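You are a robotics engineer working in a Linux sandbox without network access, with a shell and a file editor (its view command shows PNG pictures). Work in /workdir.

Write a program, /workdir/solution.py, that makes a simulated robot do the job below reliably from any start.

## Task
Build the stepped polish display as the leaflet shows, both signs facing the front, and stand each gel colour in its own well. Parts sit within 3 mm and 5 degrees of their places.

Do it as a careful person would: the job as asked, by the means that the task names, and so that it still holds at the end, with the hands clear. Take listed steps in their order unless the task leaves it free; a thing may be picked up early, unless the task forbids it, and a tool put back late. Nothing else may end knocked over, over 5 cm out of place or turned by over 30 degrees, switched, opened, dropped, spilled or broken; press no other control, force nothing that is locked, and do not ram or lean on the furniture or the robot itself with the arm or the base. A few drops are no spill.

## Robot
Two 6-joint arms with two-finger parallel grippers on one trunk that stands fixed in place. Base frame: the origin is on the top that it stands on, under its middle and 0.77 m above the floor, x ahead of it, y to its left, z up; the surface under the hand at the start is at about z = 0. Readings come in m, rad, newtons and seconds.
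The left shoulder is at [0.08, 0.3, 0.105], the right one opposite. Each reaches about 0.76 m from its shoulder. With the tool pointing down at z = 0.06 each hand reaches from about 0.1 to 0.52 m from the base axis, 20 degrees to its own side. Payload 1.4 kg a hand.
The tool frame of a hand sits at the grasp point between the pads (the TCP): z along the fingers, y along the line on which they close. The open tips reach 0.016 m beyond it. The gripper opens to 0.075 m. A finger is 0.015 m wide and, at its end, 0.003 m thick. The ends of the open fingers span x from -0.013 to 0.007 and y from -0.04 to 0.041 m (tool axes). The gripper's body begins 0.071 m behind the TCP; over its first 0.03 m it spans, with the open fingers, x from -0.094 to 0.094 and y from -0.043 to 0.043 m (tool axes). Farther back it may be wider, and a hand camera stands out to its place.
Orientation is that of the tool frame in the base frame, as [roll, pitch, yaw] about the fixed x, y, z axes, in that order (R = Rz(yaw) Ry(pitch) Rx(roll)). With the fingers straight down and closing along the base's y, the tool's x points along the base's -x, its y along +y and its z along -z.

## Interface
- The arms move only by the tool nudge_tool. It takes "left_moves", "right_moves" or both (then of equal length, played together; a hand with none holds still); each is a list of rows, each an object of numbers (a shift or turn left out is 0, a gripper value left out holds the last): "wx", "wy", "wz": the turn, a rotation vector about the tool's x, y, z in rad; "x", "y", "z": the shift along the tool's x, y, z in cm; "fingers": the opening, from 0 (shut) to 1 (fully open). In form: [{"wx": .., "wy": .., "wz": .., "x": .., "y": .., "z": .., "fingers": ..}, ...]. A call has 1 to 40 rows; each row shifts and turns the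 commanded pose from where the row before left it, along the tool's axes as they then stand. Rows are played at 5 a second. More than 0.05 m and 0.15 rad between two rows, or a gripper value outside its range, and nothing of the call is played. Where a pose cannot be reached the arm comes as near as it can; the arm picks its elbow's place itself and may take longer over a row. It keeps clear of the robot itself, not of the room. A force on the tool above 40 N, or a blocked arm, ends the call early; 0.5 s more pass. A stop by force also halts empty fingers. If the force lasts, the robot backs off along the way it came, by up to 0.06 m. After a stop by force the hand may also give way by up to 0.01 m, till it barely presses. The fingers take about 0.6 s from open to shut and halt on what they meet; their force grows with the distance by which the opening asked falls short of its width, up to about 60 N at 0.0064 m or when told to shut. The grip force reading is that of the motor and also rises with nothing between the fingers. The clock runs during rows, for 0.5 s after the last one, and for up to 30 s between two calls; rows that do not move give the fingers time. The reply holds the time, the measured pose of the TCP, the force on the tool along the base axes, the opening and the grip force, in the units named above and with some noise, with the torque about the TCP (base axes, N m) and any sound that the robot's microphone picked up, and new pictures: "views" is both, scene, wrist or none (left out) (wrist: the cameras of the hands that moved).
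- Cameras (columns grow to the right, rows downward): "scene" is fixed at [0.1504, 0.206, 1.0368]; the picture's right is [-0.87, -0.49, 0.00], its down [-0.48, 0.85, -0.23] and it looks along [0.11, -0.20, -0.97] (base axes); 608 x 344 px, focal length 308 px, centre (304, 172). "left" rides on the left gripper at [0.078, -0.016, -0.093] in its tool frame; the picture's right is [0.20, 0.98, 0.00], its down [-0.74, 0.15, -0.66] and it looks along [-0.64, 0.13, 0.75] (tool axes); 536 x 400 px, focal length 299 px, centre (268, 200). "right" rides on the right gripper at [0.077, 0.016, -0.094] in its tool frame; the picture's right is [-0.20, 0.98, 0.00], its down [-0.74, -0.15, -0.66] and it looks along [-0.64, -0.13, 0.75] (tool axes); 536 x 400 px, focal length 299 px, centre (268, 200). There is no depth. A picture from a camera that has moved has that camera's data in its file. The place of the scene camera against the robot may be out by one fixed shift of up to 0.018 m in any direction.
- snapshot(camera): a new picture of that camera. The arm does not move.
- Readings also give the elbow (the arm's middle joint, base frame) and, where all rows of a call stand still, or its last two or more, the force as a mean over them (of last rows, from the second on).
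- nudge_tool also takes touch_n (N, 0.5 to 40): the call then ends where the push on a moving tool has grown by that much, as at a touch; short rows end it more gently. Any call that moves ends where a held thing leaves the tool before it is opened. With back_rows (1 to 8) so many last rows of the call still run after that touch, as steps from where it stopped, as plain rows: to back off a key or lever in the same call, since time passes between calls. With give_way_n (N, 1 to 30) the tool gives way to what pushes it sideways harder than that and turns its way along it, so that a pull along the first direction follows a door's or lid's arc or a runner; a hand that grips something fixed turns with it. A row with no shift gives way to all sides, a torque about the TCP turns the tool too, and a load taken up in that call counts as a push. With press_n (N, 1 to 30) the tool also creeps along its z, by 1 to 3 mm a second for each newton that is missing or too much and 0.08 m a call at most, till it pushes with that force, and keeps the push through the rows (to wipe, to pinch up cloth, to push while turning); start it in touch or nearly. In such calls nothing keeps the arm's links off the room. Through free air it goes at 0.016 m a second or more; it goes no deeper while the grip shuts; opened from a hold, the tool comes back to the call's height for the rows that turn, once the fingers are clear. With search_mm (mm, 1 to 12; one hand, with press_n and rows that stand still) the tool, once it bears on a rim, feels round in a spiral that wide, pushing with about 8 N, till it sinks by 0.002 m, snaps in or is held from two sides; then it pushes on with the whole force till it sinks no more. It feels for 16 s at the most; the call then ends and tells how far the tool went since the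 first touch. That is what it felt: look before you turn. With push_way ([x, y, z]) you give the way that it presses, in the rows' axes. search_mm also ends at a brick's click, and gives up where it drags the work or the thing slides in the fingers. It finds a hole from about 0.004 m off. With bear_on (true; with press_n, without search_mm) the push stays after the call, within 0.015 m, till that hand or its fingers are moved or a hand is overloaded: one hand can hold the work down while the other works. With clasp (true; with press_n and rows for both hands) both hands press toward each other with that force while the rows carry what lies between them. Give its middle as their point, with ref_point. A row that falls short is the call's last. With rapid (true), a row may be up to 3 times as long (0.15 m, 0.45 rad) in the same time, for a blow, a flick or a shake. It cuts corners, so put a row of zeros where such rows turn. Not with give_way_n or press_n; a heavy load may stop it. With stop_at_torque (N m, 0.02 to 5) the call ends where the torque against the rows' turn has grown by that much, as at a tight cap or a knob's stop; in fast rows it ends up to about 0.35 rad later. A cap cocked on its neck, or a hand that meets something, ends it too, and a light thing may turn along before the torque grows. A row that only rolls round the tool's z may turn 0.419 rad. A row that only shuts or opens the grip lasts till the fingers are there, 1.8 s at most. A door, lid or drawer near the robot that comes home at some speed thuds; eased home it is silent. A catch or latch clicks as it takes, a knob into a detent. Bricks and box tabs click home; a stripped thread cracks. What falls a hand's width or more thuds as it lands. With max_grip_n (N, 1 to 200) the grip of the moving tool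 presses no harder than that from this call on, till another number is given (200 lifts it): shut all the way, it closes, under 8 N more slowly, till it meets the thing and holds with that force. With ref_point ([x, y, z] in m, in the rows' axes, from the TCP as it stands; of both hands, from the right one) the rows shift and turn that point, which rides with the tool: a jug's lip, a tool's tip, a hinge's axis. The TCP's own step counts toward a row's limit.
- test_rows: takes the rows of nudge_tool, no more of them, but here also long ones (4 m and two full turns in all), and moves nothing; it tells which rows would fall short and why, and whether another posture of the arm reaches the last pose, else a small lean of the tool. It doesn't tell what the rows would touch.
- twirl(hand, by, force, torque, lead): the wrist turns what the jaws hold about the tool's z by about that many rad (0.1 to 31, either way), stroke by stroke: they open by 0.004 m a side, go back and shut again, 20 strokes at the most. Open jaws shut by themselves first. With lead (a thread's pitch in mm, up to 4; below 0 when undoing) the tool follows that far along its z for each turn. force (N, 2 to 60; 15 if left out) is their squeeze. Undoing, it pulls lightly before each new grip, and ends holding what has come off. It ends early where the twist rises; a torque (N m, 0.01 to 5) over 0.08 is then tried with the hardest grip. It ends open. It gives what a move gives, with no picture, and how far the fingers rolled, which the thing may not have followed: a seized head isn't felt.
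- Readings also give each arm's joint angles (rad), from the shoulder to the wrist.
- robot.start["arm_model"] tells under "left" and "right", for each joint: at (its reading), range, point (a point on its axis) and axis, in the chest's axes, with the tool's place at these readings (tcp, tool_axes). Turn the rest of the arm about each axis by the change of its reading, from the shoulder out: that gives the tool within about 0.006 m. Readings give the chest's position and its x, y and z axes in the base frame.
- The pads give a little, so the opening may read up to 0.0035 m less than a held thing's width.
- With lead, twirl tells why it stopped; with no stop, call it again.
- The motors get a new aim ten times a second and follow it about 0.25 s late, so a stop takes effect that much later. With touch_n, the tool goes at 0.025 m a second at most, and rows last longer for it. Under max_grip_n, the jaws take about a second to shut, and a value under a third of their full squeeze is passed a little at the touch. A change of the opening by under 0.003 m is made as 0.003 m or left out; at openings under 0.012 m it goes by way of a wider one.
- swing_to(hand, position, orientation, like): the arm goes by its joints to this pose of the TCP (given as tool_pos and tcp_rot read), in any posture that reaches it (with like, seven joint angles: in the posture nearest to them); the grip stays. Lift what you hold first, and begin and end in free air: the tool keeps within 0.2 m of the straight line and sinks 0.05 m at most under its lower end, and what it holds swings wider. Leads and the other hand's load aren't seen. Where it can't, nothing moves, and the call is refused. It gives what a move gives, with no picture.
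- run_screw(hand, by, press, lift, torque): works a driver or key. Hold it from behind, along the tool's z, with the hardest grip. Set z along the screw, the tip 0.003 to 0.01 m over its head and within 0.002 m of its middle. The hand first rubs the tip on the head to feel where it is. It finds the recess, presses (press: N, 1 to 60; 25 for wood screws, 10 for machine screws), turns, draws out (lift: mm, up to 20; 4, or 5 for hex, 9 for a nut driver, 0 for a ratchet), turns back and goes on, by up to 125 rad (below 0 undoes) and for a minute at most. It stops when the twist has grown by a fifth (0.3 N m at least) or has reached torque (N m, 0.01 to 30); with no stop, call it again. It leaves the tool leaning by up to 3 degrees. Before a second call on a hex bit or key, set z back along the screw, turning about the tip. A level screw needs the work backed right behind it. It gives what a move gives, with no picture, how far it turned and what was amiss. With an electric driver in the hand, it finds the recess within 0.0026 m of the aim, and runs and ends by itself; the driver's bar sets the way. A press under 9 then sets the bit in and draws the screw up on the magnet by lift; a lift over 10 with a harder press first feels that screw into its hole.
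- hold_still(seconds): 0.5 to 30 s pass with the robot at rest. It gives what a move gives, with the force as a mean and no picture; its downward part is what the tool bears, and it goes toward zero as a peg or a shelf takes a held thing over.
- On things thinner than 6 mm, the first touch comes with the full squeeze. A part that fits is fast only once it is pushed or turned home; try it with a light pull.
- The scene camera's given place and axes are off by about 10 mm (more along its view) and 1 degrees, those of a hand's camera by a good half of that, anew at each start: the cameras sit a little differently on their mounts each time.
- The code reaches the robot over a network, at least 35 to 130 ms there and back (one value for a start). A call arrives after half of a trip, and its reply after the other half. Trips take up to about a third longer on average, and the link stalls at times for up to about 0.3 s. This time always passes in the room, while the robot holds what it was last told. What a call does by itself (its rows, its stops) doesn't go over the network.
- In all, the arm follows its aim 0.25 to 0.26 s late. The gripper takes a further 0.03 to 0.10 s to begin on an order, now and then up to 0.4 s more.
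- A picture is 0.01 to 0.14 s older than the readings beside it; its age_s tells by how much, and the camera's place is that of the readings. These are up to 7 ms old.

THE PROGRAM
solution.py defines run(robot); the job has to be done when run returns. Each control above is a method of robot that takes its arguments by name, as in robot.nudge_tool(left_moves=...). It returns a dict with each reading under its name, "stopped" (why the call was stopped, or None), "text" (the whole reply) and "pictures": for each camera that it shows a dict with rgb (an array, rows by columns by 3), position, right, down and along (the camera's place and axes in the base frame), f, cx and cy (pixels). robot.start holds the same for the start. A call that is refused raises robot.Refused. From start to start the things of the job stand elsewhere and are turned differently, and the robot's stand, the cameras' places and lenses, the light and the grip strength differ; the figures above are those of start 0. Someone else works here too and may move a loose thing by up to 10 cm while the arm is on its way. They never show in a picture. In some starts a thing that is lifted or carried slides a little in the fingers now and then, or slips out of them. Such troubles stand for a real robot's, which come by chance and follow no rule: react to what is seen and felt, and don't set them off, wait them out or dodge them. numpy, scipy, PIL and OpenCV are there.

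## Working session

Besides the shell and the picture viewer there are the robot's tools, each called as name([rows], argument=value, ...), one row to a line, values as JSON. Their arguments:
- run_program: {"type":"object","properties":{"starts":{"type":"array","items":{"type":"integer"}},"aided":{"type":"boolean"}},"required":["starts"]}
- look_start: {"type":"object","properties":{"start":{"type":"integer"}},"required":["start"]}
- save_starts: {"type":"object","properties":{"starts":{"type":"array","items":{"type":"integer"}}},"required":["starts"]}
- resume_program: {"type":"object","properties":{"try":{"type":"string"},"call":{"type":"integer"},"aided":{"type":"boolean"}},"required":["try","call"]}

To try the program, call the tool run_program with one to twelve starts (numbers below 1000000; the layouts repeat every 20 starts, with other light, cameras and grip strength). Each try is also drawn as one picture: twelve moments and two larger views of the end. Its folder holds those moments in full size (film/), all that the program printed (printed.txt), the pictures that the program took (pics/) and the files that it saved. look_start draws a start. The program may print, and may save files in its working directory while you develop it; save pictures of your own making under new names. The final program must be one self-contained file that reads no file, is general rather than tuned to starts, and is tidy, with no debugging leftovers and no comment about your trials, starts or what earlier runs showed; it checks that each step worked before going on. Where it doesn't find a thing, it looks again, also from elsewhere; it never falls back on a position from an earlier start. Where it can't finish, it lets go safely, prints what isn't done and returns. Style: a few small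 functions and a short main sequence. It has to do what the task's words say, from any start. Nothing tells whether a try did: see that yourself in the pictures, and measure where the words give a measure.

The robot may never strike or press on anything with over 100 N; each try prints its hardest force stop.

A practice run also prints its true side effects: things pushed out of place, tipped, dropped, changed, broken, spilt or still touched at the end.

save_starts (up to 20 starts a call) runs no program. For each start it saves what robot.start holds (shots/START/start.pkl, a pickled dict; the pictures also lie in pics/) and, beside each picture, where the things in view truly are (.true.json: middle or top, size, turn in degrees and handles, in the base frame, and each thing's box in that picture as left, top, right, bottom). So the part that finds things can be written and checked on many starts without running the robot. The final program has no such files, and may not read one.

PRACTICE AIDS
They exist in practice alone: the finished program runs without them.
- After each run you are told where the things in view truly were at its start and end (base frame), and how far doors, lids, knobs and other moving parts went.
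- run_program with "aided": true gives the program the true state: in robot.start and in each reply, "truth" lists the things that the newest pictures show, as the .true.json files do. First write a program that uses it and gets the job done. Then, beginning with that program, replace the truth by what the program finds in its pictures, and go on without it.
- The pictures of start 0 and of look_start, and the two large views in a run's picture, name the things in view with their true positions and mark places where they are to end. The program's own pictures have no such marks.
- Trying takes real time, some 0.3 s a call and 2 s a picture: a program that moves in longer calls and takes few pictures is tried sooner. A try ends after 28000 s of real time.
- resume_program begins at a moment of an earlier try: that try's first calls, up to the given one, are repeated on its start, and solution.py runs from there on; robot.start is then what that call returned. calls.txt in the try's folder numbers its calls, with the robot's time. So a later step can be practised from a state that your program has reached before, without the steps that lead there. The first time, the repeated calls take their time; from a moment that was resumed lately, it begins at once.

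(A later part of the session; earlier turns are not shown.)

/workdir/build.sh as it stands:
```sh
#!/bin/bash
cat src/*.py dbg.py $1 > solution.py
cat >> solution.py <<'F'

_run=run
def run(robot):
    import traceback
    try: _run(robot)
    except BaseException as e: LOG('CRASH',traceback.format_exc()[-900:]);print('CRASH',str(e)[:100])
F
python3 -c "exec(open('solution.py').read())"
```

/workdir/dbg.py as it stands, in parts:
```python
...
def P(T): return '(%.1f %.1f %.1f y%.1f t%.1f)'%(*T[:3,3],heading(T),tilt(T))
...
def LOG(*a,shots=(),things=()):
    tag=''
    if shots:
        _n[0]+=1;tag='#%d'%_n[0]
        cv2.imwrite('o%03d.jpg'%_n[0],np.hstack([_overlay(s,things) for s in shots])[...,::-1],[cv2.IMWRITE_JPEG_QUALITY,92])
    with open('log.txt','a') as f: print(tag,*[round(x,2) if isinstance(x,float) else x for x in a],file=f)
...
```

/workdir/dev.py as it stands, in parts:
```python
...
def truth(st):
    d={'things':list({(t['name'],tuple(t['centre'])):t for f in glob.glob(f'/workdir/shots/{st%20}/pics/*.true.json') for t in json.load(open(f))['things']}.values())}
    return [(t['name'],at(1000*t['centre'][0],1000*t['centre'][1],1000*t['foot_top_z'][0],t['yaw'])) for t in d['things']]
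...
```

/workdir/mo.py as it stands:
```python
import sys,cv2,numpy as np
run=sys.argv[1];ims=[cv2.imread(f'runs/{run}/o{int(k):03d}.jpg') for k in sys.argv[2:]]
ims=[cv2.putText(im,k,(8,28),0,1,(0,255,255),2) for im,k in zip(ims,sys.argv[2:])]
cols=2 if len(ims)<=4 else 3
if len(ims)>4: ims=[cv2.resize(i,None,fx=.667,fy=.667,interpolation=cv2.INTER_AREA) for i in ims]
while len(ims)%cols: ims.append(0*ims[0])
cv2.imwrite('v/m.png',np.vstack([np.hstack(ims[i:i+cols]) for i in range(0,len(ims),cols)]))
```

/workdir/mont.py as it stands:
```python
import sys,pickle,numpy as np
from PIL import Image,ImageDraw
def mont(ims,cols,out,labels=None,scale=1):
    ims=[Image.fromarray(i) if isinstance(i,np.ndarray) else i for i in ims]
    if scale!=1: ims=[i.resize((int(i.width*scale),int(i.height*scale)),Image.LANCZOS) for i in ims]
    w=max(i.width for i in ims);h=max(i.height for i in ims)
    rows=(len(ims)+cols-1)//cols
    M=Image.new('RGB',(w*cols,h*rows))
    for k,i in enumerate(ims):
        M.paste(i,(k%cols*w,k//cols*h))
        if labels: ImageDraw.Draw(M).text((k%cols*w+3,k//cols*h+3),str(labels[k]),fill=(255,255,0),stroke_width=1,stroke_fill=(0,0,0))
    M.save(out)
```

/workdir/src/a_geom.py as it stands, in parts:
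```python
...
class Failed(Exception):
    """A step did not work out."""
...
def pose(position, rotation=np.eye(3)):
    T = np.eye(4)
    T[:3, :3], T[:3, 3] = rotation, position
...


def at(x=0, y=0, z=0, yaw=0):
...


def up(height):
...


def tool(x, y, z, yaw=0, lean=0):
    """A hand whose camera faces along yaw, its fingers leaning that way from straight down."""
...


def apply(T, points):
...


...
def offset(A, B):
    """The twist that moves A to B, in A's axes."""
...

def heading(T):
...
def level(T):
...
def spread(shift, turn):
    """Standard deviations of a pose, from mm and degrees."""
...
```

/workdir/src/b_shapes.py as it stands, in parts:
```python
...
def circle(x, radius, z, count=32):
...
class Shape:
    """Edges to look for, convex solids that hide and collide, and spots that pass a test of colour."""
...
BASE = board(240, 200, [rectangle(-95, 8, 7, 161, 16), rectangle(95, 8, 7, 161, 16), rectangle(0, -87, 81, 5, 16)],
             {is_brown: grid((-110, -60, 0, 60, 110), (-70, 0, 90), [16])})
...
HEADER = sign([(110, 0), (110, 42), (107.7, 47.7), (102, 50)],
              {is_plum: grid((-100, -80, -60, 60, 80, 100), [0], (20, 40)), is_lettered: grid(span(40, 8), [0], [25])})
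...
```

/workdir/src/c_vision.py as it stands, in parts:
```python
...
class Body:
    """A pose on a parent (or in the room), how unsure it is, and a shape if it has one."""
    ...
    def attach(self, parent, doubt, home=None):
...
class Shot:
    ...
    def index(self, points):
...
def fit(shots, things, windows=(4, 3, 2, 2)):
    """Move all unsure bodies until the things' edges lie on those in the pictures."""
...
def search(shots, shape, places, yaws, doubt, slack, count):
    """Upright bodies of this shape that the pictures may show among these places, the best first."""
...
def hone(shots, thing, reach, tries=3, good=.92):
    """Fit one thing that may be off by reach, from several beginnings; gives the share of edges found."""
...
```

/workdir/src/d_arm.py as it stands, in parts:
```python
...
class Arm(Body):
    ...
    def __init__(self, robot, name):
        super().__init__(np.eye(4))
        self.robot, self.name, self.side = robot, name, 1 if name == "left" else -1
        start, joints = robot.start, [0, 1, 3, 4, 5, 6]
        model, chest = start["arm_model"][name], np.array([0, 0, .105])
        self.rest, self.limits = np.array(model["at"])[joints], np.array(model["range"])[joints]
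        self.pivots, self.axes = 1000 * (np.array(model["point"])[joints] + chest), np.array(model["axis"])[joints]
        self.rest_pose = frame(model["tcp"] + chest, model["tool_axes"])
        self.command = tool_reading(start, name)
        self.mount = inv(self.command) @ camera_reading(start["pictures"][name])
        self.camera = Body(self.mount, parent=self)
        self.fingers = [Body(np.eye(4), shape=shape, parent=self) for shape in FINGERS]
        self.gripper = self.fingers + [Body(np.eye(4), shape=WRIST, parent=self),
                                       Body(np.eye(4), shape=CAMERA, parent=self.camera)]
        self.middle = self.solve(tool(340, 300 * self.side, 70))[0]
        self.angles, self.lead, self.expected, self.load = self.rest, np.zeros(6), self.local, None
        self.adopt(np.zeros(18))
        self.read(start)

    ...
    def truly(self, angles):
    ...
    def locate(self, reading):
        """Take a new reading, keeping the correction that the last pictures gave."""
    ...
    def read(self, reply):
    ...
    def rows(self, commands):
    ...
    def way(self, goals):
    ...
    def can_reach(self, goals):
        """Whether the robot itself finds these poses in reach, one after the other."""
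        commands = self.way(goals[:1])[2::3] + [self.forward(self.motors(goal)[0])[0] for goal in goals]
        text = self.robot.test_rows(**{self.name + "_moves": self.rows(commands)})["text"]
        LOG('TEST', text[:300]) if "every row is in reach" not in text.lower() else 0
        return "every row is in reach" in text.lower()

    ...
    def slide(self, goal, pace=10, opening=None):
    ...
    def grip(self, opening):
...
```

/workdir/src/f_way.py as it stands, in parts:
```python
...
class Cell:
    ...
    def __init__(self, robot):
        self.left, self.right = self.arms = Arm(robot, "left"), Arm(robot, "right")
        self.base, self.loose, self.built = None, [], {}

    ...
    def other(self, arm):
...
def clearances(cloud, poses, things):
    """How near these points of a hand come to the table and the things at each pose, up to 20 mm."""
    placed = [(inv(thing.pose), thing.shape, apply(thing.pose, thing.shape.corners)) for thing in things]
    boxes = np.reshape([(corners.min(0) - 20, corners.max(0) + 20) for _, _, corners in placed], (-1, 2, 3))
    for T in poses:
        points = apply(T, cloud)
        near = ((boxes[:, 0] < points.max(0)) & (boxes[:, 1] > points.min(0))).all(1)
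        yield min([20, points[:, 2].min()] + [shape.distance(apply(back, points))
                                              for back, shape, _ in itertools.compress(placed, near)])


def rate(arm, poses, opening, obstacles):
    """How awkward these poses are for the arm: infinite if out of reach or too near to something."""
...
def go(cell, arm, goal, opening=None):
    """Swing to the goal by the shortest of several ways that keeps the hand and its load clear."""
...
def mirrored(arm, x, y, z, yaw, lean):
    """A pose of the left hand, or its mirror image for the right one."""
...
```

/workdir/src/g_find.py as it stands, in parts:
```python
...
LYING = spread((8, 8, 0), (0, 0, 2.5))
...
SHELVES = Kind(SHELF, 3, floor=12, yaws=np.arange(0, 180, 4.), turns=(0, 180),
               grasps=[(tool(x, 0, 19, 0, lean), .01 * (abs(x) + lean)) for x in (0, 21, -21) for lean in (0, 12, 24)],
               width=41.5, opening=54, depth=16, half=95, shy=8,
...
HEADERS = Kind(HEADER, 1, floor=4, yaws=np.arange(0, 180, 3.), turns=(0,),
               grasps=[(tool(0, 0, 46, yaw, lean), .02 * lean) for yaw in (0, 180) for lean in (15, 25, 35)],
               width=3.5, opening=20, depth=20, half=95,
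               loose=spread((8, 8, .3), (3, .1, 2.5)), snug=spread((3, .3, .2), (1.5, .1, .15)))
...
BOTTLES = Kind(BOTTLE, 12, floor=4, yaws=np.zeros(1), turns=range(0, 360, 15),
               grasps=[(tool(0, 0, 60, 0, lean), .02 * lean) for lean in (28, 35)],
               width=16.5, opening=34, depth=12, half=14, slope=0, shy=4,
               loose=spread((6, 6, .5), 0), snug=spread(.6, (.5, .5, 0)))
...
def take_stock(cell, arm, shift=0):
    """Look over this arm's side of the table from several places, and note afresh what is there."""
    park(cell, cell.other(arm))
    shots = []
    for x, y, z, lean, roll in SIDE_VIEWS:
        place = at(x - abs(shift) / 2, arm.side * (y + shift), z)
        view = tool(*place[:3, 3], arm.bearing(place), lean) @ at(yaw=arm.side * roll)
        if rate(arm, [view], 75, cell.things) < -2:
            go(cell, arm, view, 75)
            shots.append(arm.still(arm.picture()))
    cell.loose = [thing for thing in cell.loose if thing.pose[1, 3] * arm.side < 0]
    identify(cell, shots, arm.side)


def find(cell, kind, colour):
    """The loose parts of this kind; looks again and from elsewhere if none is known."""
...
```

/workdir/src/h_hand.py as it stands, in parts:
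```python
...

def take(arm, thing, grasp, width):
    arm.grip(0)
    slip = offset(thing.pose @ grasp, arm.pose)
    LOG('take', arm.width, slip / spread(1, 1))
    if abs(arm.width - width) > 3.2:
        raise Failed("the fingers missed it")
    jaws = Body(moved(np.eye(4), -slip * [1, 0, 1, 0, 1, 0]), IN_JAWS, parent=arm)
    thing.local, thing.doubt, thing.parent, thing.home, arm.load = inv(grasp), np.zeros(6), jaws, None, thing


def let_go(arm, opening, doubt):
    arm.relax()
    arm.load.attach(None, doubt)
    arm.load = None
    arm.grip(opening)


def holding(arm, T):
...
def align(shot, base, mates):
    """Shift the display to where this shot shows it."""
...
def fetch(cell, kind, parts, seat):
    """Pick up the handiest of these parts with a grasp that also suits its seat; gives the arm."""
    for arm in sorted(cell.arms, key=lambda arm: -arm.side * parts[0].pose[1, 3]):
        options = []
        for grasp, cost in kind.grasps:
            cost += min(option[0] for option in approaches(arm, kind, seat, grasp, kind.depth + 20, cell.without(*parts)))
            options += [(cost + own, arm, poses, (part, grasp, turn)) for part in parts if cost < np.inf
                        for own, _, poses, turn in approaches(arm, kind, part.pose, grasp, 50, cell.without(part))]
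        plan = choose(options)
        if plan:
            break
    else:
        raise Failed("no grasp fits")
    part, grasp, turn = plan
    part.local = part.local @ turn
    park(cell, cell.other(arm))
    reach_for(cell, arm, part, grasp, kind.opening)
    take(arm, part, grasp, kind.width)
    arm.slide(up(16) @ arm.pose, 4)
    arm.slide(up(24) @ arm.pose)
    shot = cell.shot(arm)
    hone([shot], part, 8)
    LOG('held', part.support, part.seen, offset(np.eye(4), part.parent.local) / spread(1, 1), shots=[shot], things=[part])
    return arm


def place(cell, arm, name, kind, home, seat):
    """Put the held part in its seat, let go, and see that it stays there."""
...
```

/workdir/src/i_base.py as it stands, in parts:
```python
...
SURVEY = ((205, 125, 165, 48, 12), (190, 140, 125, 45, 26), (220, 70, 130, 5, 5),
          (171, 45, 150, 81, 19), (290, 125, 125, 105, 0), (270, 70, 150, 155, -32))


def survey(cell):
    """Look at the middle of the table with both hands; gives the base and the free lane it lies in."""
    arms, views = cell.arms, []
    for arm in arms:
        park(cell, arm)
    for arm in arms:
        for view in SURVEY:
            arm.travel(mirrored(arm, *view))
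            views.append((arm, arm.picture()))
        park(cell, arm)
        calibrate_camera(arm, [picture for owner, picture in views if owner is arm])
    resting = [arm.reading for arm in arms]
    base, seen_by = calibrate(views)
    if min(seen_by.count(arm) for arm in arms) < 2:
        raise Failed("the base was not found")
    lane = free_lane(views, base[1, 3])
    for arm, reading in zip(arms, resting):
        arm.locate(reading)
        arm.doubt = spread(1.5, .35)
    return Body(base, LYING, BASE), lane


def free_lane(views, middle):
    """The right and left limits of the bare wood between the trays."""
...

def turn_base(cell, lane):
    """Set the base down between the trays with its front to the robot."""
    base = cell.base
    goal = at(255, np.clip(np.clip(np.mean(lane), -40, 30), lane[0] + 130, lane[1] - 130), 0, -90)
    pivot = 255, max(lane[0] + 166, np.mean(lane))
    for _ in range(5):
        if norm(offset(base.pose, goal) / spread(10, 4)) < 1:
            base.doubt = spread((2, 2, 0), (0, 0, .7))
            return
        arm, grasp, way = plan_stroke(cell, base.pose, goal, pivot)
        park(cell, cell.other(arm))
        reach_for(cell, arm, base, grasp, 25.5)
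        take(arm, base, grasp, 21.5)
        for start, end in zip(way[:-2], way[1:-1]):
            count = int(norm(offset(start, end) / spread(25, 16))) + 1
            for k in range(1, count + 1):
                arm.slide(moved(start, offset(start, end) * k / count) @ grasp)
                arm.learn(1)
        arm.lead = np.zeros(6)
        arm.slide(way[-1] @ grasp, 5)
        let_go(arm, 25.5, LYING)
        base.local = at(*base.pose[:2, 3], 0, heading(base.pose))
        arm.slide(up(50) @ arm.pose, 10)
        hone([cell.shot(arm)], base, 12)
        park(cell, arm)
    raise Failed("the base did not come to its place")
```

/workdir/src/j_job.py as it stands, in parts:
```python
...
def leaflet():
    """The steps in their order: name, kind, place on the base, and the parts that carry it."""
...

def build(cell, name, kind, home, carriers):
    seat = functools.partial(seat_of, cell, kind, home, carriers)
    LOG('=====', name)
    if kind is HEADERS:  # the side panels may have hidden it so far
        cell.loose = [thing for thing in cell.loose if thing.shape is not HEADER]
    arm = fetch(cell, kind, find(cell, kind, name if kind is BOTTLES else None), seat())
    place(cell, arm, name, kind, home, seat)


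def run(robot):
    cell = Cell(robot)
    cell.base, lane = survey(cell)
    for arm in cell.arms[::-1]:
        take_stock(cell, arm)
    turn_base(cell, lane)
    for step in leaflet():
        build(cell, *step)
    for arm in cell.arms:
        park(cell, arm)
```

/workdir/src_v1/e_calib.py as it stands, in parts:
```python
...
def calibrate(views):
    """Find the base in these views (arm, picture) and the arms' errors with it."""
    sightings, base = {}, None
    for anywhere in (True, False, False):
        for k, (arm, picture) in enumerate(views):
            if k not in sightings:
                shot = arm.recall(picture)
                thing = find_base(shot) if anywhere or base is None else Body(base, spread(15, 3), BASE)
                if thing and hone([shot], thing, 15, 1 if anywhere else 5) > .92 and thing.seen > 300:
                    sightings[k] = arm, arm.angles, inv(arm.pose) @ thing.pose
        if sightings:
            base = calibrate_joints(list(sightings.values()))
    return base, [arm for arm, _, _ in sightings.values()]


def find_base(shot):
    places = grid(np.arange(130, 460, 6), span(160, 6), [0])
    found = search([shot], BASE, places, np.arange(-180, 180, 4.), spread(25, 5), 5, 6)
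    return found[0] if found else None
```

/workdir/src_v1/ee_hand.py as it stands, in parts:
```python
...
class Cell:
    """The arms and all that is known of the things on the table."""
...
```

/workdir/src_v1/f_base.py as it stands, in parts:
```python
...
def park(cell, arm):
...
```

```bash
cd /workdir && cat runs/021_start10/log.txt | cut -c1-220 | grep -v '^   [a-zA-Z]'
```

```text
#1 found 
#2 found 
 chose left -2.8 (263.0 139.2 25.0 y180.0 t180.0)
#3 reach (292.4 39.8 0.0 y-80.0 t0.0) 1.0 147
#4 reach (292.7 39.6 0.0 y-80.0 t0.0) 1.0 129
 take 21.4 [ 0.11  0.24 -0.78 -0.07  0.07  0.05]
 ===== left side panel
 chose right -5.68 (280.4 -360.2 51.9 y178.5 t150.0)
#5 reach (292.1 -361.4 3.9 y-91.7 t0.1) 0.92 165
#6 reach (292.3 -361.2 3.9 y-91.6 t0.1) 0.94 177
 take 5.6 [ 0.1  -0.1  -0.33 -0.02 -0.07 -0.02]
#7 held 0.93 146 [-1.31  0.05  0.89 -0.13  0.05  0.  ]
 chose right -2.7 (250.6 129.5 54.1 y179.8 t150.0)
#8 align [ 1.69 -2.51 26.71 -0.71 -0.21  0.38] [1.0, 0.94]
#9 align [ 0.84 -5.13 19.21 -3.36 -0.21  0.36] [1.0, 0.99]
     peck [-0.46  0.59 -4.53] [ 0.4  1.2 -0.3]
     peck [-0.66 -0.7  -5.23] [ 0.   1.9 -0.2]
#10 free [ 0.06  0.04  0.05 -0.01  0.05  0.04] [1.0, 0.96]
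 ===== right side panel
 chose right -5.77 (278.9 -410.4 52.1 y178.6 t150.0)
#11 reach (291.3 -410.7 4.1 y-91.5 t0.1) 0.91 163
#12 reach (291.4 -410.6 4.1 y-91.4 t0.1) 0.92 175
 take 5.6 [-0.47 -0.03  0.01  0.13 -0.05  0.03]
#13 held 0.95 147 [-0.06  0.05  0.4  -0.07 -0.05  0.  ]
 chose right -2.82 (253.8 -61.9 54.3 y179.6 t150.0)
#14 align [ 3.73 -0.04 27.08 -0.77 -0.28 -0.03] [0.98, 0.0, 0.95]
#15 align [ 1.3  -3.87 19.61 -2.81 -0.18  0.25] [0.97, 0.0, 0.95]
     peck [ 0.48  0.76 -2.99] [ 0.9  0.3 -0.2]
     peck [-0.16  0.13 -5.64] [ 0.4  0.  -0.5]
#16 free [0.1  0.02 0.05 0.   0.18 0.07] [1.0, 0.0, 0.89]
 ===== front shelf
 chose left -5.47 (176.0 319.4 31.0 y-88.6 t180.0)
#17 reach (175.3 319.5 12.0 y91.6 t0.0) 1.0 247
 TROUBLE left row 3 (row 3: the arm would meet the robot's body; short by 0.005 m and 0.0 rad) (174.6 321.3 69.0 y-88.9 t179.3) (173.7 319.9 48.1 y-88.3 t179.2)
 CRASH d, name if kind is BOTTLES else None), seat())
  File "solution.py", line 1136, in fetch
    reach_for(cell, arm, part, grasp, kind.opening)
    ~~~~~~~~~^^^^^^^^^^^^^^^^^^^^^^^^^^^^^^^^^^^^^^
  File "solution.py", line 1018, in reach_for
    arm.settle(up(rise) @ thing.pose @ grasp, .8, 1 + 2 * (rise < 20))
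    ~~~~~~~~~~^^^^^^^^^^^^^^^^^^^^^^^^^^^^^^^^^^^^^^^^^^^^^^^^^^^^^^^^
  File "solution.py", line 686, in settle
    self.slide(goal, pace)
    ~~~~~~~~~~^^^^^^^^^^^^
  File "solution.py", line 678, in slide
    self.play(self.line(self.command, self.aim(goal), pace), opening)
    ~~~~~~~~~^^^^^^^^^^^^^^^^^^^^^^^^^^^^^^^^^^^^^^^^^^^^^^^^^^^^^^^^
  File "solution.py", line 628, in play
    raise Failed(f"the {self.name} arm did not get there: {trouble}")
<run_path>.Failed: the left arm did not get there: row 3 (row 3: the arm would meet the robot's body; short by 0.005 m and 0.0 rad)
```

```bash
cd /workdir && cat > ex10.py <<'E'
def run(robot):
    cell=Cell(robot);arm=cell.left
    park(cell,arm)
    for lean in (0,12,24):
      for yaw in (90,-90):
        for dy in (-20,0,20,40):
          out=[]
          for z in (31,55,81):
            cmds=arm.way([tool(200,300+dy,z,yaw,lean)])[2::3]+[tool(200,300+dy,z,yaw,lean)]
            xs=np.arange(196,100,-4)
            t=robot.test_rows(left_moves=arm.rows(cmds+[tool(x,300+dy,z,yaw,lean) for x in xs]))['text']
            import re
            m=re.search(r'rows? (\d+)',t)
            out.append((xs[min(int(m.group(1))-len(cmds)-1,len(xs)-1)] if m and int(m.group(1))>len(cmds) else t[:60], 'body' if 'body' in t else t[-60:]))
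          LOG(lean,yaw,dy,out)
    LOG(t)
E
./build.sh ex10.py
```

```text
(no output)
```

run_program(starts=[10])

```text
start 10: the program ran to its end; ended at 8 s after 73 calls; force stops 0; side effects: none; picture: runs/022_start10/film.png
truly, at the start (base frame, m): display base middle [0.293, 0.039, 0.008], turned -80.0 degrees; header sign middle [0.282, -0.462, 0.029], turned 179.0 degrees; price sign middle [0.381, 0.318, 0.022], turned -89.0 degrees; bottle shelf middle [0.176, 0.319, 0.02], turned -88.0 degrees; bottle shelf middle [0.249, 0.317, 0.02], turned -90.0 degrees; bottle shelf middle [0.322, 0.314, 0.02], turned -89.0 degrees; side panel middle [0.291, -0.412, 0.087], turned -91.0 degrees; side panel middle [0.292, -0.362, 0.087], turned -91.0 degrees; pink gel polish middle [0.313, -0.225, 0.04], turned 7.0 degrees; red gel polish middle [0.188, -0.272, 0.04], turned -90.0 degrees; orange gel polish middle [0.356, -0.167, 0.04], turned -173.0 degrees; yellow gel polish middle [0.246, -0.214, 0.04], turned -90.0 degrees; green gel polish middle [0.362, -0.272, 0.04], turned -90.0 degrees; teal gel polish middle [0.188, -0.156, 0.04], turned -90.0 degrees; blue gel polish middle [0.24, -0.259, 0.04], turned 104.0 degrees; purple gel polish middle [0.362, -0.214, 0.04], turned -90.0 degrees
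truly, at the end (base frame, m): display base middle [0.293, 0.039, 0.008], turned -80.0 degrees; header sign middle [0.282, -0.462, 0.029], turned 179.0 degrees; price sign middle [0.381, 0.318, 0.022], turned -89.0 degrees; bottle shelf middle [0.176, 0.319, 0.02], turned -88.0 degrees; bottle shelf middle [0.249, 0.317, 0.02], turned -90.0 degrees; bottle shelf middle [0.322, 0.314, 0.02], turned -89.0 degrees; side panel middle [0.291, -0.412, 0.087], turned -91.0 degrees; side panel middle [0.292, -0.362, 0.087], turned -91.0 degrees; pink gel polish middle [0.313, -0.225, 0.04], turned 7.0 degrees; red gel polish middle [0.188, -0.272, 0.04], turned -90.0 degrees; orange gel polish middle [0.356, -0.167, 0.04], turned -173.0 degrees; yellow gel polish middle [0.246, -0.214, 0.04], turned -90.0 degrees; green gel polish middle [0.362, -0.272, 0.04], turned -90.0 degrees; teal gel polish middle [0.188, -0.156, 0.04], turned -90.0 degrees; blue gel polish middle [0.24, -0.259, 0.04], turned 104.0 degrees; purple gel polish middle [0.362, -0.214, 0.04], turned -90.0 degrees
```

```bash
cd /workdir && cat runs/022_start10/log.txt | cut -c1-400
```

```text
 0 90 -20 [(188, 'body'), (184, 'body'), (176, 'body')]
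 0 90 0 [(188, 'body'), (184, 'body'), (176, 'body')]
 0 90 20 [(184, 'body'), (184, 'body'), (176, 'body')]
 0 90 40 [(176, 'body'), (176, 'body'), (168, 'body')]
 0 -90 -20 [(184, 'body'), (184, 'body'), (172, 'body')]
 0 -90 0 [(184, 'body'), (184, 'body'), (176, 'body')]
 0 -90 20 [(188, 'body'), (184, 'body'), (176, 'body')]
 0 -90 40 [(188, 'body'), (184, 'body'), (176, 'body')]
 12 90 -20 [(188, 'body'), (184, 'body'), (176, 'body')]
 12 90 0 [(188, 'body'), (188, 'body'), (176, 'body')]
 12 90 20 [(188, 'body'), (188, 'body'), (180, 'body')]
 12 90 40 [(184, 'body'), (184, 'body'), (172, 'body')]
 12 -90 -20 [(188, 'body'), (188, 'body'), (176, 'body')]
 12 -90 0 [(188, 'body'), (184, 'body'), (176, 'body')]
 12 -90 20 [(188, 'body'), (184, 'body'), (176, 'body')]
 12 -90 40 [(188, 'body'), (184, 'body'), (172, 'body')]
 24 90 -20 [(184, 'body'), (180, 'body'), (172, 'body')]
 24 90 0 [(188, 'body'), (184, 'body'), (176, 'body')]
 24 90 20 [(188, 'body'), (188, 'body'), (180, 'body')]
 24 90 40 [(188, 'body'), (184, 'body'), (176, 'body')]
 24 -90 -20 [(188, 'body'), (188, 'body'), (180, 'body')]
 24 -90 0 [(188, 'body'), (184, 'body'), (176, 'body')]
 24 -90 20 [(188, 'body'), (180, 'body'), (172, 'body')]
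 24 -90 40 [(188, 'd 0.0 rad; no clear posture reaches the last pose from here)'), (188, 'd 0.0 rad; no clear posture reaches the last pose from here)'), (192, 'd 0.0 rad; no clear posture reaches the last pose from here)')]
 left hand would fall short: row 8, 9, 10, 11, 12, 13, 14, 15, 16, 17, 18, 19, 20, 21, 22, 23, 24, 25, 26, 27, 28, 29, 30 (row 8: joint 6 at its end (1 is at the shoulder); short by 0.005 m and 0.0 rad; no clear posture reaches the last pose from here)
```

```bash
cd /workdir && cat > ex10.py <<'E'
def run(robot):
    import re
    cell=Cell(robot);arm=cell.left
    park(cell,arm)
    for x,y,yaw in [(176,319,90),(166,319,90),(156,319,90),(186,319,90),(176,340,90),(176,360,90),(176,380,90),(166,360,90),(166,380,90),(176,260,-90),(176,240,-90),(166,260,-90),(166,240,-90),(176,240,90),(176,380,-90)]:
        for step in (25,4):
            cmds=arm.way([tool(x,y,131,yaw,0)])[2::3]+[tool(x,y,131,yaw,0)]
            zs=np.arange(131-step,26,-step)
            t=robot.test_rows(left_moves=arm.rows(cmds+[tool(x,y,z,yaw,0) for z in zs]))['text']
            m=re.search(r'rows? (\d+)',t)
            LOG(x,y,yaw,step,(zs[min(int(m.group(1))-len(cmds)-1,len(zs)-1)] if m and int(m.group(1))>len(cmds) else ''),t[:50],t[-150:])
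E
./build.sh ex10.py; python3 - <<'E'
exec(open('dev.py').read())
for s in range(20): print(s,[(int(T[0,3]),int(T[1,3]),int(heading(T))) for n,T in sorted(truth(s),key=lambda a:a[1][0,3]) if 'shelf' in n][:1],[(int(T[0,3]),int(T[1,3])) for n,T in sorted(truth(s),key=lambda a:norm(a[1][:2,3]-[60,-300])) if 'gel' in n][:1])
E
```

```text
0 [(231, 281, -85)] [(238, -322)]
1 [(175, 255, -88)] [(189, -254)]
2 [(175, 358, -93)] [(188, -272)]
3 [(225, 250, -88)] [(238, -322)]
4 [(225, 287, -87)] [(238, -322)]
5 [(222, 320, 97)] [(238, -322)]
6 [(176, 345, -85)] [(188, -272)]
7 [(176, 285, -87)] [(193, -320)]
8 [(230, 357, -93)] [(249, -269)]
9 [(235, 342, -93)] [(238, -272)]
10 [(176, 319, -88)] [(188, -272)]
11 [(228, 274, -90)] [(238, -322)]
12 [(234, 307, -86)] [(238, -272)]
13 [(227, 237, -92)] [(224, -372)]
14 [(177, 343, -90)] [(193, -273)]
15 [(225, 297, -87)] [(238, -322)]
16 [(230, 284, -89)] [(238, -322)]
17 [(229, 268, -91)] [(238, -322)]
18 [(174, 335, -84)] [(188, -272)]
19 [(230, 284, -89)] [(244, -327)]
```

run_program(starts=[10])

```text
start 10: the program ran to its end; ended at 5 s after 31 calls; force stops 0; side effects: none; picture: runs/023_start10/film.png
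truly, at the start (base frame, m): display base middle [0.293, 0.039, 0.008], turned -80.0 degrees; header sign middle [0.282, -0.462, 0.029], turned 179.0 degrees; price sign middle [0.381, 0.318, 0.022], turned -89.0 degrees; bottle shelf middle [0.176, 0.319, 0.02], turned -88.0 degrees; bottle shelf middle [0.249, 0.317, 0.02], turned -90.0 degrees; bottle shelf middle [0.322, 0.314, 0.02], turned -89.0 degrees; side panel middle [0.291, -0.412, 0.087], turned -91.0 degrees; side panel middle [0.292, -0.362, 0.087], turned -91.0 degrees; pink gel polish middle [0.313, -0.225, 0.04], turned 7.0 degrees; red gel polish middle [0.188, -0.272, 0.04], turned -90.0 degrees; orange gel polish middle [0.356, -0.167, 0.04], turned -173.0 degrees; yellow gel polish middle [0.246, -0.214, 0.04], turned -90.0 degrees; green gel polish middle [0.362, -0.272, 0.04], turned -90.0 degrees; teal gel polish middle [0.188, -0.156, 0.04], turned -90.0 degrees; blue gel polish middle [0.24, -0.259, 0.04], turned 104.0 degrees; purple gel polish middle [0.362, -0.214, 0.04], turned -90.0 degrees
truly, at the end (base frame, m): display base middle [0.293, 0.039, 0.008], turned -80.0 degrees; header sign middle [0.282, -0.462, 0.029], turned 179.0 degrees; price sign middle [0.381, 0.318, 0.022], turned -89.0 degrees; bottle shelf middle [0.176, 0.319, 0.02], turned -88.0 degrees; bottle shelf middle [0.249, 0.317, 0.02], turned -90.0 degrees; bottle shelf middle [0.322, 0.314, 0.02], turned -89.0 degrees; side panel middle [0.291, -0.412, 0.087], turned -91.0 degrees; side panel middle [0.292, -0.362, 0.087], turned -91.0 degrees; pink gel polish middle [0.313, -0.225, 0.04], turned 7.0 degrees; red gel polish middle [0.188, -0.272, 0.04], turned -90.0 degrees; orange gel polish middle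 [0.356, -0.167, 0.04], turned -173.0 degrees; yellow gel polish middle [0.246, -0.214, 0.04], turned -90.0 degrees; green gel polish middle [0.362, -0.272, 0.04], turned -90.0 degrees; teal gel polish middle [0.188, -0.156, 0.04], turned -90.0 degrees; blue gel polish middle [0.24, -0.259, 0.04], turned 104.0 degrees; purple gel polish middle [0.362, -0.214, 0.04], turned -90.0 degrees
```

```bash
cd /workdir && cat runs/023_start10/log.txt | cut -c1-300
```

```text
 176 319 90 25 81 left hand would fall short: row 9, 10, 11 (row 9:  y 0.007 m and 0.0 rad; no clear posture reaches the last pose from here; it does with the tool turned by [-0.192, 0.192, 0.0] rad about the base axes)
 176 319 90 4 87 left hand would fall short: row 18, 19, 20, 21, 22 y 0.003 m and 0.0 rad; no clear posture reaches the last pose from here; it does with the tool turned by [-0.192, 0.192, 0.0] rad about the base axes)
 166 319 90 25 106 left hand would fall short: row 8, 9, 10, 11 (row  y 0.022 m and 0.0 rad; no clear posture reaches the last pose from here; it does with the tool turned by [-0.367, 0.367, 0.0] rad about the base axes)
 166 319 90 4 123 left hand would fall short: row 9, 10, 11, 12, 13, y 0.006 m and 0.0 rad; no clear posture reaches the last pose from here; it does with the tool turned by [-0.367, 0.367, 0.0] rad about the base axes)
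 156 319 90 25  left hand would fall short: row 6, 7, 8, 9, 10, 11 0.005 m and 0.105 rad; no clear posture reaches the last pose from here; it does with the tool turned by [-0.367, 0.367, 0.0] rad about the base axes)
 156 319 90 4  left hand would fall short: row 6, 7, 8, 9, 10, 11 0.005 m and 0.105 rad; no clear posture reaches the last pose from here; it does with the tool turned by [-0.367, 0.367, 0.0] rad about the base axes)
 186 319 90 25 56 left hand would fall short: row 10, 11 (row 10: th  by 0.008 m and 0.0 rad; no clear posture reaches the last pose from here; it does with the tool turned by [-0.262, 0.0, 0.0] rad about the base axes)
 186 319 90 4 59 left hand would fall short: row 25, 26, 27, 28, 29  by 0.006 m and 0.0 rad; no clear posture reaches the last pose from here; it does with the tool turned by [-0.262, 0.0, 0.0] rad about the base axes)
 176 340 90 25 56 left hand would fall short: row 10, 11 (row 10: th  by 0.014 m and 0.0 rad; no clear posture reaches the last pose from here; it does with the tool turned by [-0.262, 0.0, 0.0] rad about the base axes)
 176 340 90 4 67 left hand would fall short: row 23, 24, 25, 26, 27  by 0.004 m and 0.0 rad; no clear posture reaches the last pose from here; it does with the tool turned by [-0.262, 0.0, 0.0] rad about the base axes)
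 176 360 90 25  every row is in reach every row is in reach
 176 360 90 4  every row is in reach every row is in reach
 176 380 90 25  every row is in reach every row is in reach
 176 380 90 4  every row is in reach every row is in reach
 166 360 90 25  every row is in reach every row is in reach
 166 360 90 4  every row is in reach every row is in reach
 166 380 90 25  every row is in reach every row is in reach
 166 380 90 4  every row is in reach every row is in reach
 176 260 -90 25 56 left hand would fall short: row 9, 10 (row 9: the  t by 0.015 m and 0.0 rad; no clear posture reaches the last pose from here; it does with the tool turned by [0.0, 0.262, 0.0] rad about the base axes)
 176 260 -90 4 67 left hand would fall short: row 22, 23, 24, 25, 26 t by 0.004 m and 0.0 rad; no clear posture reaches the last pose from here; it does with the tool turned by [0.0, 0.262, 0.0] rad about the base axes)
 176 240 -90 25  every row is in reach every row is in reach
 176 240 -90 4  every row is in reach every row is in reach
 166 260 -90 25 81 left hand would fall short: row 8, 9, 10 (row 8: t t by 0.014 m and 0.0 rad; no clear posture reaches the last pose from here; it does with the tool turned by [0.0, 0.262, 0.0] rad about the base axes)
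 166 260 -90 4 91 left hand would fall short: row 16, 17, 18, 19, 20 t by 0.004 m and 0.0 rad; no clear posture reaches the last pose from here; it does with the tool turned by [0.0, 0.262, 0.0] rad about the base axes)
 166 240 -90 25 31 left hand would fall short: row 10 (row 10: the ar would fall short: row 10 (row 10: the arm would meet the robot's body; short by 0.017 m and 0.0 rad; another posture of the arm reaches the last pose)
 166 240 -90 4 47 left hand would fall short: row 27, 28, 29, 30, 31 w 27, 28, 29, 30, 31, 32 (row 27: the arm would meet the robot's body; short by 0.005 m and 0.0 rad; another posture of the arm reaches the last pose)
 176 240 90 25 81 left hand would fall short: row 9, 10, 11 (row 9:  rt by 0.01 m and 0.0 rad; no clear posture reaches the last pose from here; it does with the tool turned by [0.0, 0.262, 0.0] rad about the base axes)
 176 240 90 4 87 left hand would fall short: row 18, 19, 20, 21, 22 t by 0.005 m and 0.0 rad; no clear posture reaches the last pose from here; it does with the tool turned by [0.0, 0.262, 0.0] rad about the base axes)
 176 380 -90 25 81 left hand would fall short: row 8, 9, 10 (row 8: t t by 0.006 m and 0.0 rad; no clear posture reaches the last pose from here; it does with the tool turned by [0.0, 0.262, 0.0] rad about the base axes)
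 176 380 -90 4 83 left hand would fall short: row 18, 19, 20, 21, 22 t by 0.004 m and 0.0 rad; no clear posture reaches the last pose from here; it does with the tool turned by [0.0, 0.262, 0.0] rad about the base axes)
```

```bash
cd /workdir && tail -12 runs/021_start10/calls.txt | cut -c1-600; ls runs/021_start10 | head -30
```

```text
155 240.9 s nudge_tool
156 242.2 s nudge_tool
157 243.6 s nudge_tool
158 243.6 s snapshot
159 243.7 s snapshot
160 244.1 s test_rows
161 247.6 s nudge_tool
162 252.6 s nudge_tool
163 252.6 s snapshot
164 252.6 s snapshot
165 253.8 s nudge_tool
166 254.6 s swing_to
calls.txt
film
film.png
log.txt
o001.jpg
o002.jpg
o003.jpg
o004.jpg
o005.jpg
o006.jpg
o007.jpg
o008.jpg
o009.jpg
o010.jpg
o011.jpg
o012.jpg
o013.jpg
o014.jpg
o015.jpg
o016.jpg
o017.jpg
pics
printed.txt
solution.py
```

```bash
cd /workdir && python3 - <<'E'
s=open('src/b_shapes.py').read()
s+='''SHOULDER = Shape([], [np.vstack([circle(0, *ring, 16) for ring in ((66, 0), (66, 130), (40, 170))])])
'''
open('src/b_shapes.py','w').write(s)
s=open('src/f_way.py').read()
s=s.replace('''    """How near these points of a hand come to the table and the things at each pose, up to 20 mm."""
    placed = [(inv(thing.pose), thing.shape, apply(thing.pose, thing.shape.corners)) for thing in things]
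    boxes = np.reshape([(corners.min(0) - 20, corners.max(0) + 20) for _, _, corners in placed], (-1, 2, 3))
''','''    """How near these points of a hand come to the table, the robot and the things at each pose, up to 20 mm."""
    things = things + [Body(at(80, y), shape=SHOULDER) for y in (-300, 300)]
    placed = [(inv(thing.pose), thing.shape, apply(thing.pose, thing.shape.corners)) for thing in things]
    boxes = np.array([(corners.min(0) - 20, corners.max(0) + 20) for _, _, corners in placed])
''')
open('src/f_way.py','w').write(s)
s=open('src/g_find.py').read()
s=s.replace("grasps=[(tool(x, 0, 19, 0, lean), .01 * (abs(x) + lean)) for x in (0, 21, -21) for lean in (0, 12, 24)],",
"grasps=[(tool(x, 0, 19, 0, lean), .02 * abs(x) + .01 * lean) for x in (0, 15, 30, 45, 60) for lean in (0, 12, 24)],")
open('src/g_find.py','w').write(s)
s=open('src/d_arm.py').read()
s=s.replace("""LOG('TEST', text[:300]) if "every row is in reach" not in text.lower() else 0""","LOG('TEST', text[:300], P(commands[-1])) if text != 'every row is in reach' else 0")
open('src/d_arm.py','w').write(s)
E
./build.sh empty.py
```

```text
(no output)
```

run_program(starts=[10])

```text
start 10: the program ran to its end; ended at 159 s after 77 calls; force stops 0; side effects: none; picture: runs/024_start10/film.png
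truly, at the start (base frame, m): display base middle [0.293, 0.039, 0.008], turned -80.0 degrees; header sign middle [0.282, -0.462, 0.029], turned 179.0 degrees; price sign middle [0.381, 0.318, 0.022], turned -89.0 degrees; bottle shelf middle [0.176, 0.319, 0.02], turned -88.0 degrees; bottle shelf middle [0.249, 0.317, 0.02], turned -90.0 degrees; bottle shelf middle [0.322, 0.314, 0.02], turned -89.0 degrees; side panel middle [0.291, -0.412, 0.087], turned -91.0 degrees; side panel middle [0.292, -0.362, 0.087], turned -91.0 degrees; pink gel polish middle [0.313, -0.225, 0.04], turned 7.0 degrees; red gel polish middle [0.188, -0.272, 0.04], turned -90.0 degrees; orange gel polish middle [0.356, -0.167, 0.04], turned -173.0 degrees; yellow gel polish middle [0.246, -0.214, 0.04], turned -90.0 degrees; green gel polish middle [0.362, -0.272, 0.04], turned -90.0 degrees; teal gel polish middle [0.188, -0.156, 0.04], turned -90.0 degrees; blue gel polish middle [0.24, -0.259, 0.04], turned 104.0 degrees; purple gel polish middle [0.362, -0.214, 0.04], turned -90.0 degrees
truly, at the end (base frame, m): display base middle [0.36, 0.029, 0.008], turned -80.0 degrees; header sign middle [0.282, -0.462, 0.029], turned 179.0 degrees; price sign middle [0.381, 0.318, 0.022], turned -89.0 degrees; bottle shelf middle [0.176, 0.319, 0.02], turned -88.0 degrees; bottle shelf middle [0.249, 0.317, 0.02], turned -90.0 degrees; bottle shelf middle [0.322, 0.314, 0.02], turned -89.0 degrees; side panel middle [0.291, -0.412, 0.087], turned -91.0 degrees; side panel middle [0.292, -0.362, 0.087], turned -91.0 degrees; pink gel polish middle [0.313, -0.225, 0.04], turned 7.0 degrees; red gel polish middle [0.188, -0.272, 0.04], turned -90.0 degrees; orange gel polish middle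 [0.356, -0.167, 0.04], turned -173.0 degrees; yellow gel polish middle [0.246, -0.214, 0.04], turned -90.0 degrees; green gel polish middle [0.362, -0.272, 0.04], turned -90.0 degrees; teal gel polish middle [0.188, -0.156, 0.04], turned -90.0 degrees; blue gel polish middle [0.24, -0.259, 0.04], turned 104.0 degrees; purple gel polish middle [0.362, -0.214, 0.04], turned -90.0 degrees
CRASH it is not where it was
```

```bash
cd /workdir && cat runs/024_start10/log.txt | cut -c1-220 | sed -n '/front shelf/,$p' | grep -v '^   [a-zA-Z]'
```

```text
(no output)
```

```bash
cd /workdir && cat runs/024_start10/log.txt | cut -c1-220 | grep -v '^   [a-zA-Z]' | head -12; python3 mo.py 024_start10 3
```

```text
#1 found 
#2 found 
 chose left -2.8 (263.0 139.2 25.0 y-180.0 t180.0)
#3 reach (293.1 46.4 0.0 y-80.1 t0.0) 0.2 171
 CRASH Traceback (most recent call last):
  File "solution.py", line 1343, in run
    try: _run(robot)
         ~~~~^^^^^^^
  File "solution.py", line 1308, in run
    turn_base(cell, lane)
    ~~~~~~~~~^^^^^^^^^^^^
  File "solution.py", line 1249, in turn_base
```

View /workdir/runs/024_start10/film.png

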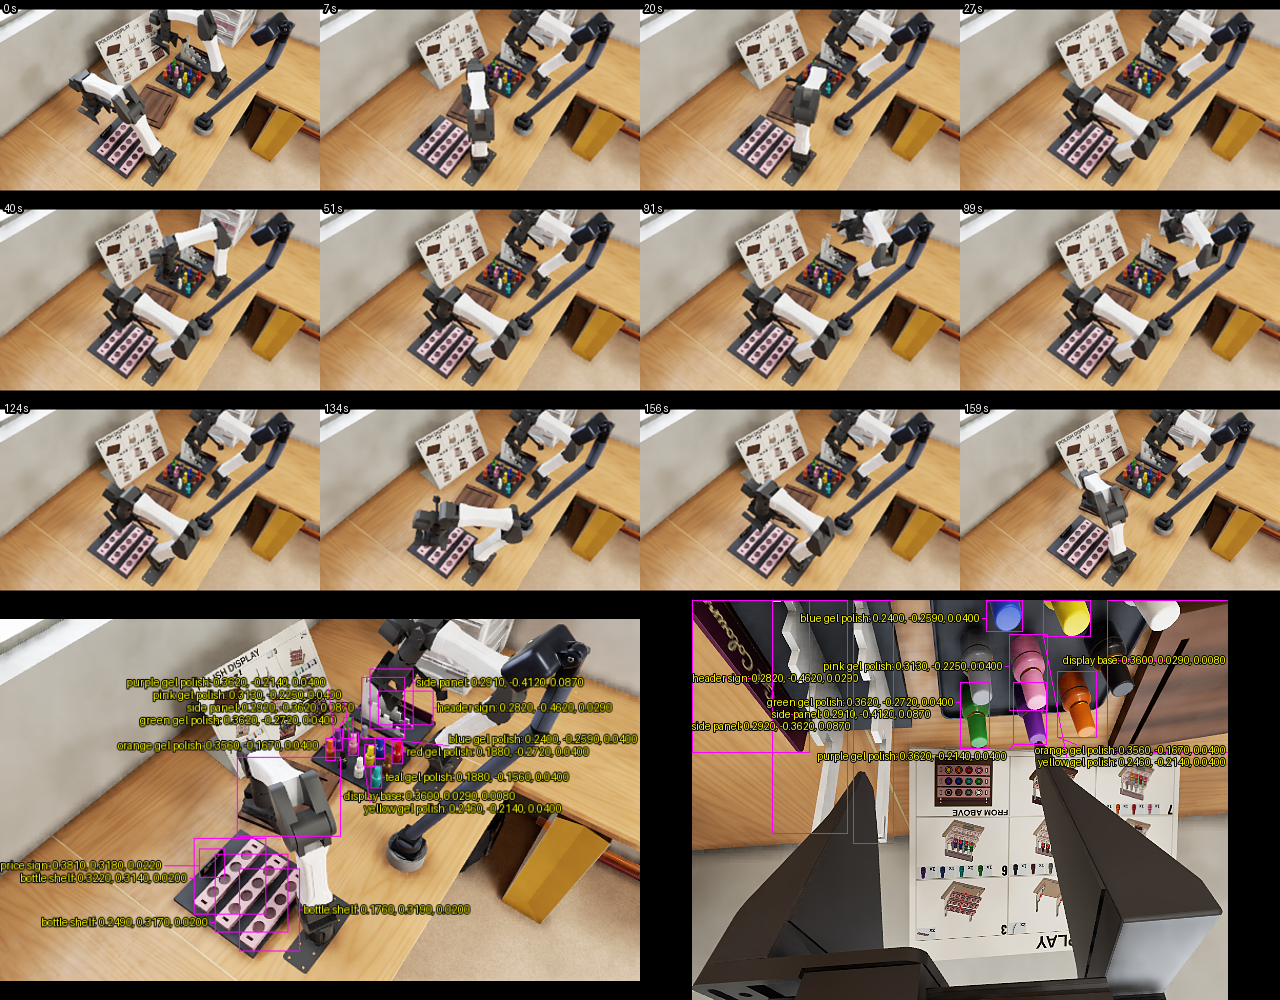

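```bash
cd /workdir && python3 - <<'E'
s=open('src/e_calib.py').read()
s=s.replace('''    """Find the base in these views (arm, picture) and the arms' errors with it."""''','''    """Find the base in these views (arm, picture) and the arms' errors with it; None unless the views agree."""''')
s=s.replace('''    return base, [arm for arm, _, _ in sightings.values()]
''','''    misses = [norm(offset(base, arm.truly(angles) @ seen)[:3]) for arm, angles, seen in sightings.values()]
    seen_by = [arm for arm, _, _ in sightings.values()]
    LOG('calibration', np.array(misses))
    return base if min(seen_by.count(arm) for arm, _ in views) > 2 and max(misses) < 6 else None
''')
s=s.replace('''                thing = find_base(shot) if anywhere or base is None else Body(base, spread(15, 3), BASE)
                if thing and hone([shot], thing, 15, 1 if anywhere else 5) > .92 and thing.seen > 300:
                    sightings[k] = arm, arm.angles, inv(arm.pose) @ thing.pose
''','''                for thing in find_base(shot)[:1] if anywhere or base is None else [Body(base, spread(15, 3), BASE)]:
                    if hone([shot], thing, 15, 1 if anywhere else 5) > .92 and thing.seen > 300:
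                        sightings[k] = arm, arm.angles, inv(arm.pose) @ thing.pose
''')
s=s.replace('''    found = search([shot], BASE, places, np.arange(-180, 180, 4.), spread(25, 5), 5, 6)
    return found[0] if found else None
''','''    return search([shot], BASE, places, np.arange(-180, 180, 4.), doubt, 5, 6)
''').replace("def find_base(shot):","def find_base(shot, doubt=spread(25, 5)):")
open('src/e_calib.py','w').write(s)

s=open('src/i_base.py').read()
s=s.replace('''    base, seen_by = calibrate(views)
    if min(seen_by.count(arm) for arm in arms) < 2:
        raise Failed("the base was not found")
    lane = free_lane(views, base[1, 3])
    for arm, reading in zip(arms, resting):
        arm.locate(reading)
        arm.doubt = spread(1.5, .35)
    return Body(base, LYING, BASE), lane
''','''    base = calibrate(views)
    lane = None if base is None else free_lane(views, base[1, 3])
    for arm, reading in zip(arms, resting):
        arm.locate(reading)
    if base is None:
        raise Failed("the base was not found")
    for arm in arms:
        arm.doubt = spread(1.5, .35)
    cell.base, cell.lane = Body(base, LYING, BASE), lane


def locate_base(cell):
    """Look for the base, with all that stands on it, from above."""
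    base, mates = cell.base, [cell.base, *cell.built.values()]
    for view, arm in itertools.product(OVERVIEW, [arm for arm in cell.arms if not arm.load]):
        park(cell, cell.other(arm))
        go(cell, arm, mirrored(arm, *view), 75)
        shot, was = cell.shot(arm), base.local
        for guess in [was] + [level(thing.pose) for thing in find_base(shot, LYING)[:3]]:
            base.local = guess
            align(shot, base, mates)
            fit([shot], mates)
            LOG('locate', P(base.pose), base.support, base.seen, shots=[shot], things=mates)
            if base.support > .8 and base.seen > 150:
                return
        base.local = was
    raise Failed("the base was not found")
''')
s=s.replace('''          (171, 45, 150, 81, 19), (290, 125, 125, 105, 0), (270, 70, 150, 155, -32))
''','''          (171, 45, 150, 81, 19), (290, 125, 125, 105, 0), (270, 70, 150, 155, -32))
OVERVIEW = ((205, 125, 215, 48, 16), (200, 60, 215, 10, 18), (280, 170, 215, 80, 18))
''')
s=s.replace("def turn_base(cell, lane):","def turn_base(cell):").replace("    base = cell.base\n    goal","    base, lane = cell.base, cell.lane\n    goal")
s=s.replace("        take(arm, base, grasp, 21.5)\n","        take(arm, base, grasp, 21.5, 25.5)\n")
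s=s.replace('''        hone([cell.shot(arm)], base, 12)
        park(cell, arm)
''','''        if hone([cell.shot(arm)], base, 12) < .7:
            raise Failed("the base is not where it was put")
''')
open('src/i_base.py','w').write(s)

s=open('src/f_way.py').read()
s=s.replace("self.base, self.loose, self.built = None, [], {}","self.base, self.lane, self.loose, self.built = None, None, [], {}")
open('src/f_way.py','w').write(s)

s=open('src/h_hand.py').read()
s=s.replace('''def take(arm, thing, grasp, width):
    arm.grip(0)
''','''def take(arm, thing, grasp, width, opening):
    arm.grip(0)
''').replace('''        raise Failed("the fingers missed it")
''','''        arm.grip(opening)
        raise Failed("the fingers missed it")
''').replace("take(arm, part, grasp, kind.width)","take(arm, part, grasp, kind.width, kind.opening)")
s=s.replace("    thing.local, thing.doubt, thing.parent, thing.home, arm.load = inv(grasp), np.zeros(6), jaws, None, thing\n",
"    thing.local, thing.doubt, thing.parent, thing.home = inv(grasp), np.zeros(6), jaws, None\n    arm.load, arm.grasped = thing, (arm.pose, arm.width, opening)\n")
open('src/h_hand.py','w').write(s)

s=open('src/j_job.py').read()
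a=s.index('def build(')
s=s[:a]+'''def build(cell, name, kind, home, carriers):
    seat = functools.partial(seat_of, cell, kind, home, carriers)
    LOG('=====', name)
    arm = next((arm for arm in cell.arms if arm.load), None)
    if not arm:
        if kind is HEADERS:  # the side panels may have hidden it so far
            cell.loose = [thing for thing in cell.loose if thing.shape is not HEADER]
        arm = fetch(cell, kind, find(cell, kind, name if kind is BOTTLES else None), seat())
    place(cell, arm, name, kind, home, seat)


def withdraw(cell, arm):
    """Lift the hand out of where it was working, and note if its load is gone."""
    if arm.load and arm.width < arm.grasped[1] - 2:
        cell.loose = [thing for thing in cell.loose if thing is not arm.load]
        arm.load.attach(None, LYING)
        arm.load = None
        arm.grip(arm.grasped[2])
    for rise in (20, 20):
        if rate(arm, [up(rise) @ arm.pose], arm.width, []) < np.inf:
            arm.slide(up(rise) @ arm.pose, 6)
    park(cell, arm)


def recover(cell):
    """After a mishap, get the hands clear and look at everything afresh."""
    for arm in cell.arms:
        withdraw(cell, arm)
    if cell.base:
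        if cell.base.parent is None:
            locate_base(cell)
        for arm in cell.arms[::-1]:
            if not arm.load:
                take_stock(cell, arm)


def persist(cell, action, *arguments):
    """Do a step, and try again if it goes wrong."""
    for attempt in range(4):
        try:
            if attempt:
                recover(cell)
            return action(cell, *arguments)
        except Failed as trouble:
            LOG('FAILED', action.__name__, trouble)
            reason = trouble
    raise reason


def run(robot):
    cell = Cell(robot)
    persist(cell, survey)
    for arm in cell.arms[::-1]:
        persist(cell, take_stock, arm)
    persist(cell, turn_base)
    for step in leaflet():
        persist(cell, build, *step)
    for arm in cell.arms:
        park(cell, arm)
'''
open('src/j_job.py','w').write(s)
s=open('src/g_find.py').read()
s=s.replace("    cell.loose = [thing for thing in cell.loose if thing.pose[1, 3] * arm.side < 0]\n","    cell.loose = [thing for thing in cell.loose if thing.parent or thing.pose[1, 3] * arm.side < 0]\n")
open('src/g_find.py','w').write(s)
s=open('src/d_arm.py').read()
s=s.replace("self.angles, self.lead, self.expected, self.load = self.rest, np.zeros(6), self.local, None","self.angles, self.lead, self.expected = self.rest, np.zeros(6), self.local\n        self.load = self.grasped = None")
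open('src/d_arm.py','w').write(s)
E
./build.sh empty.py
```

```text
(no output)
```

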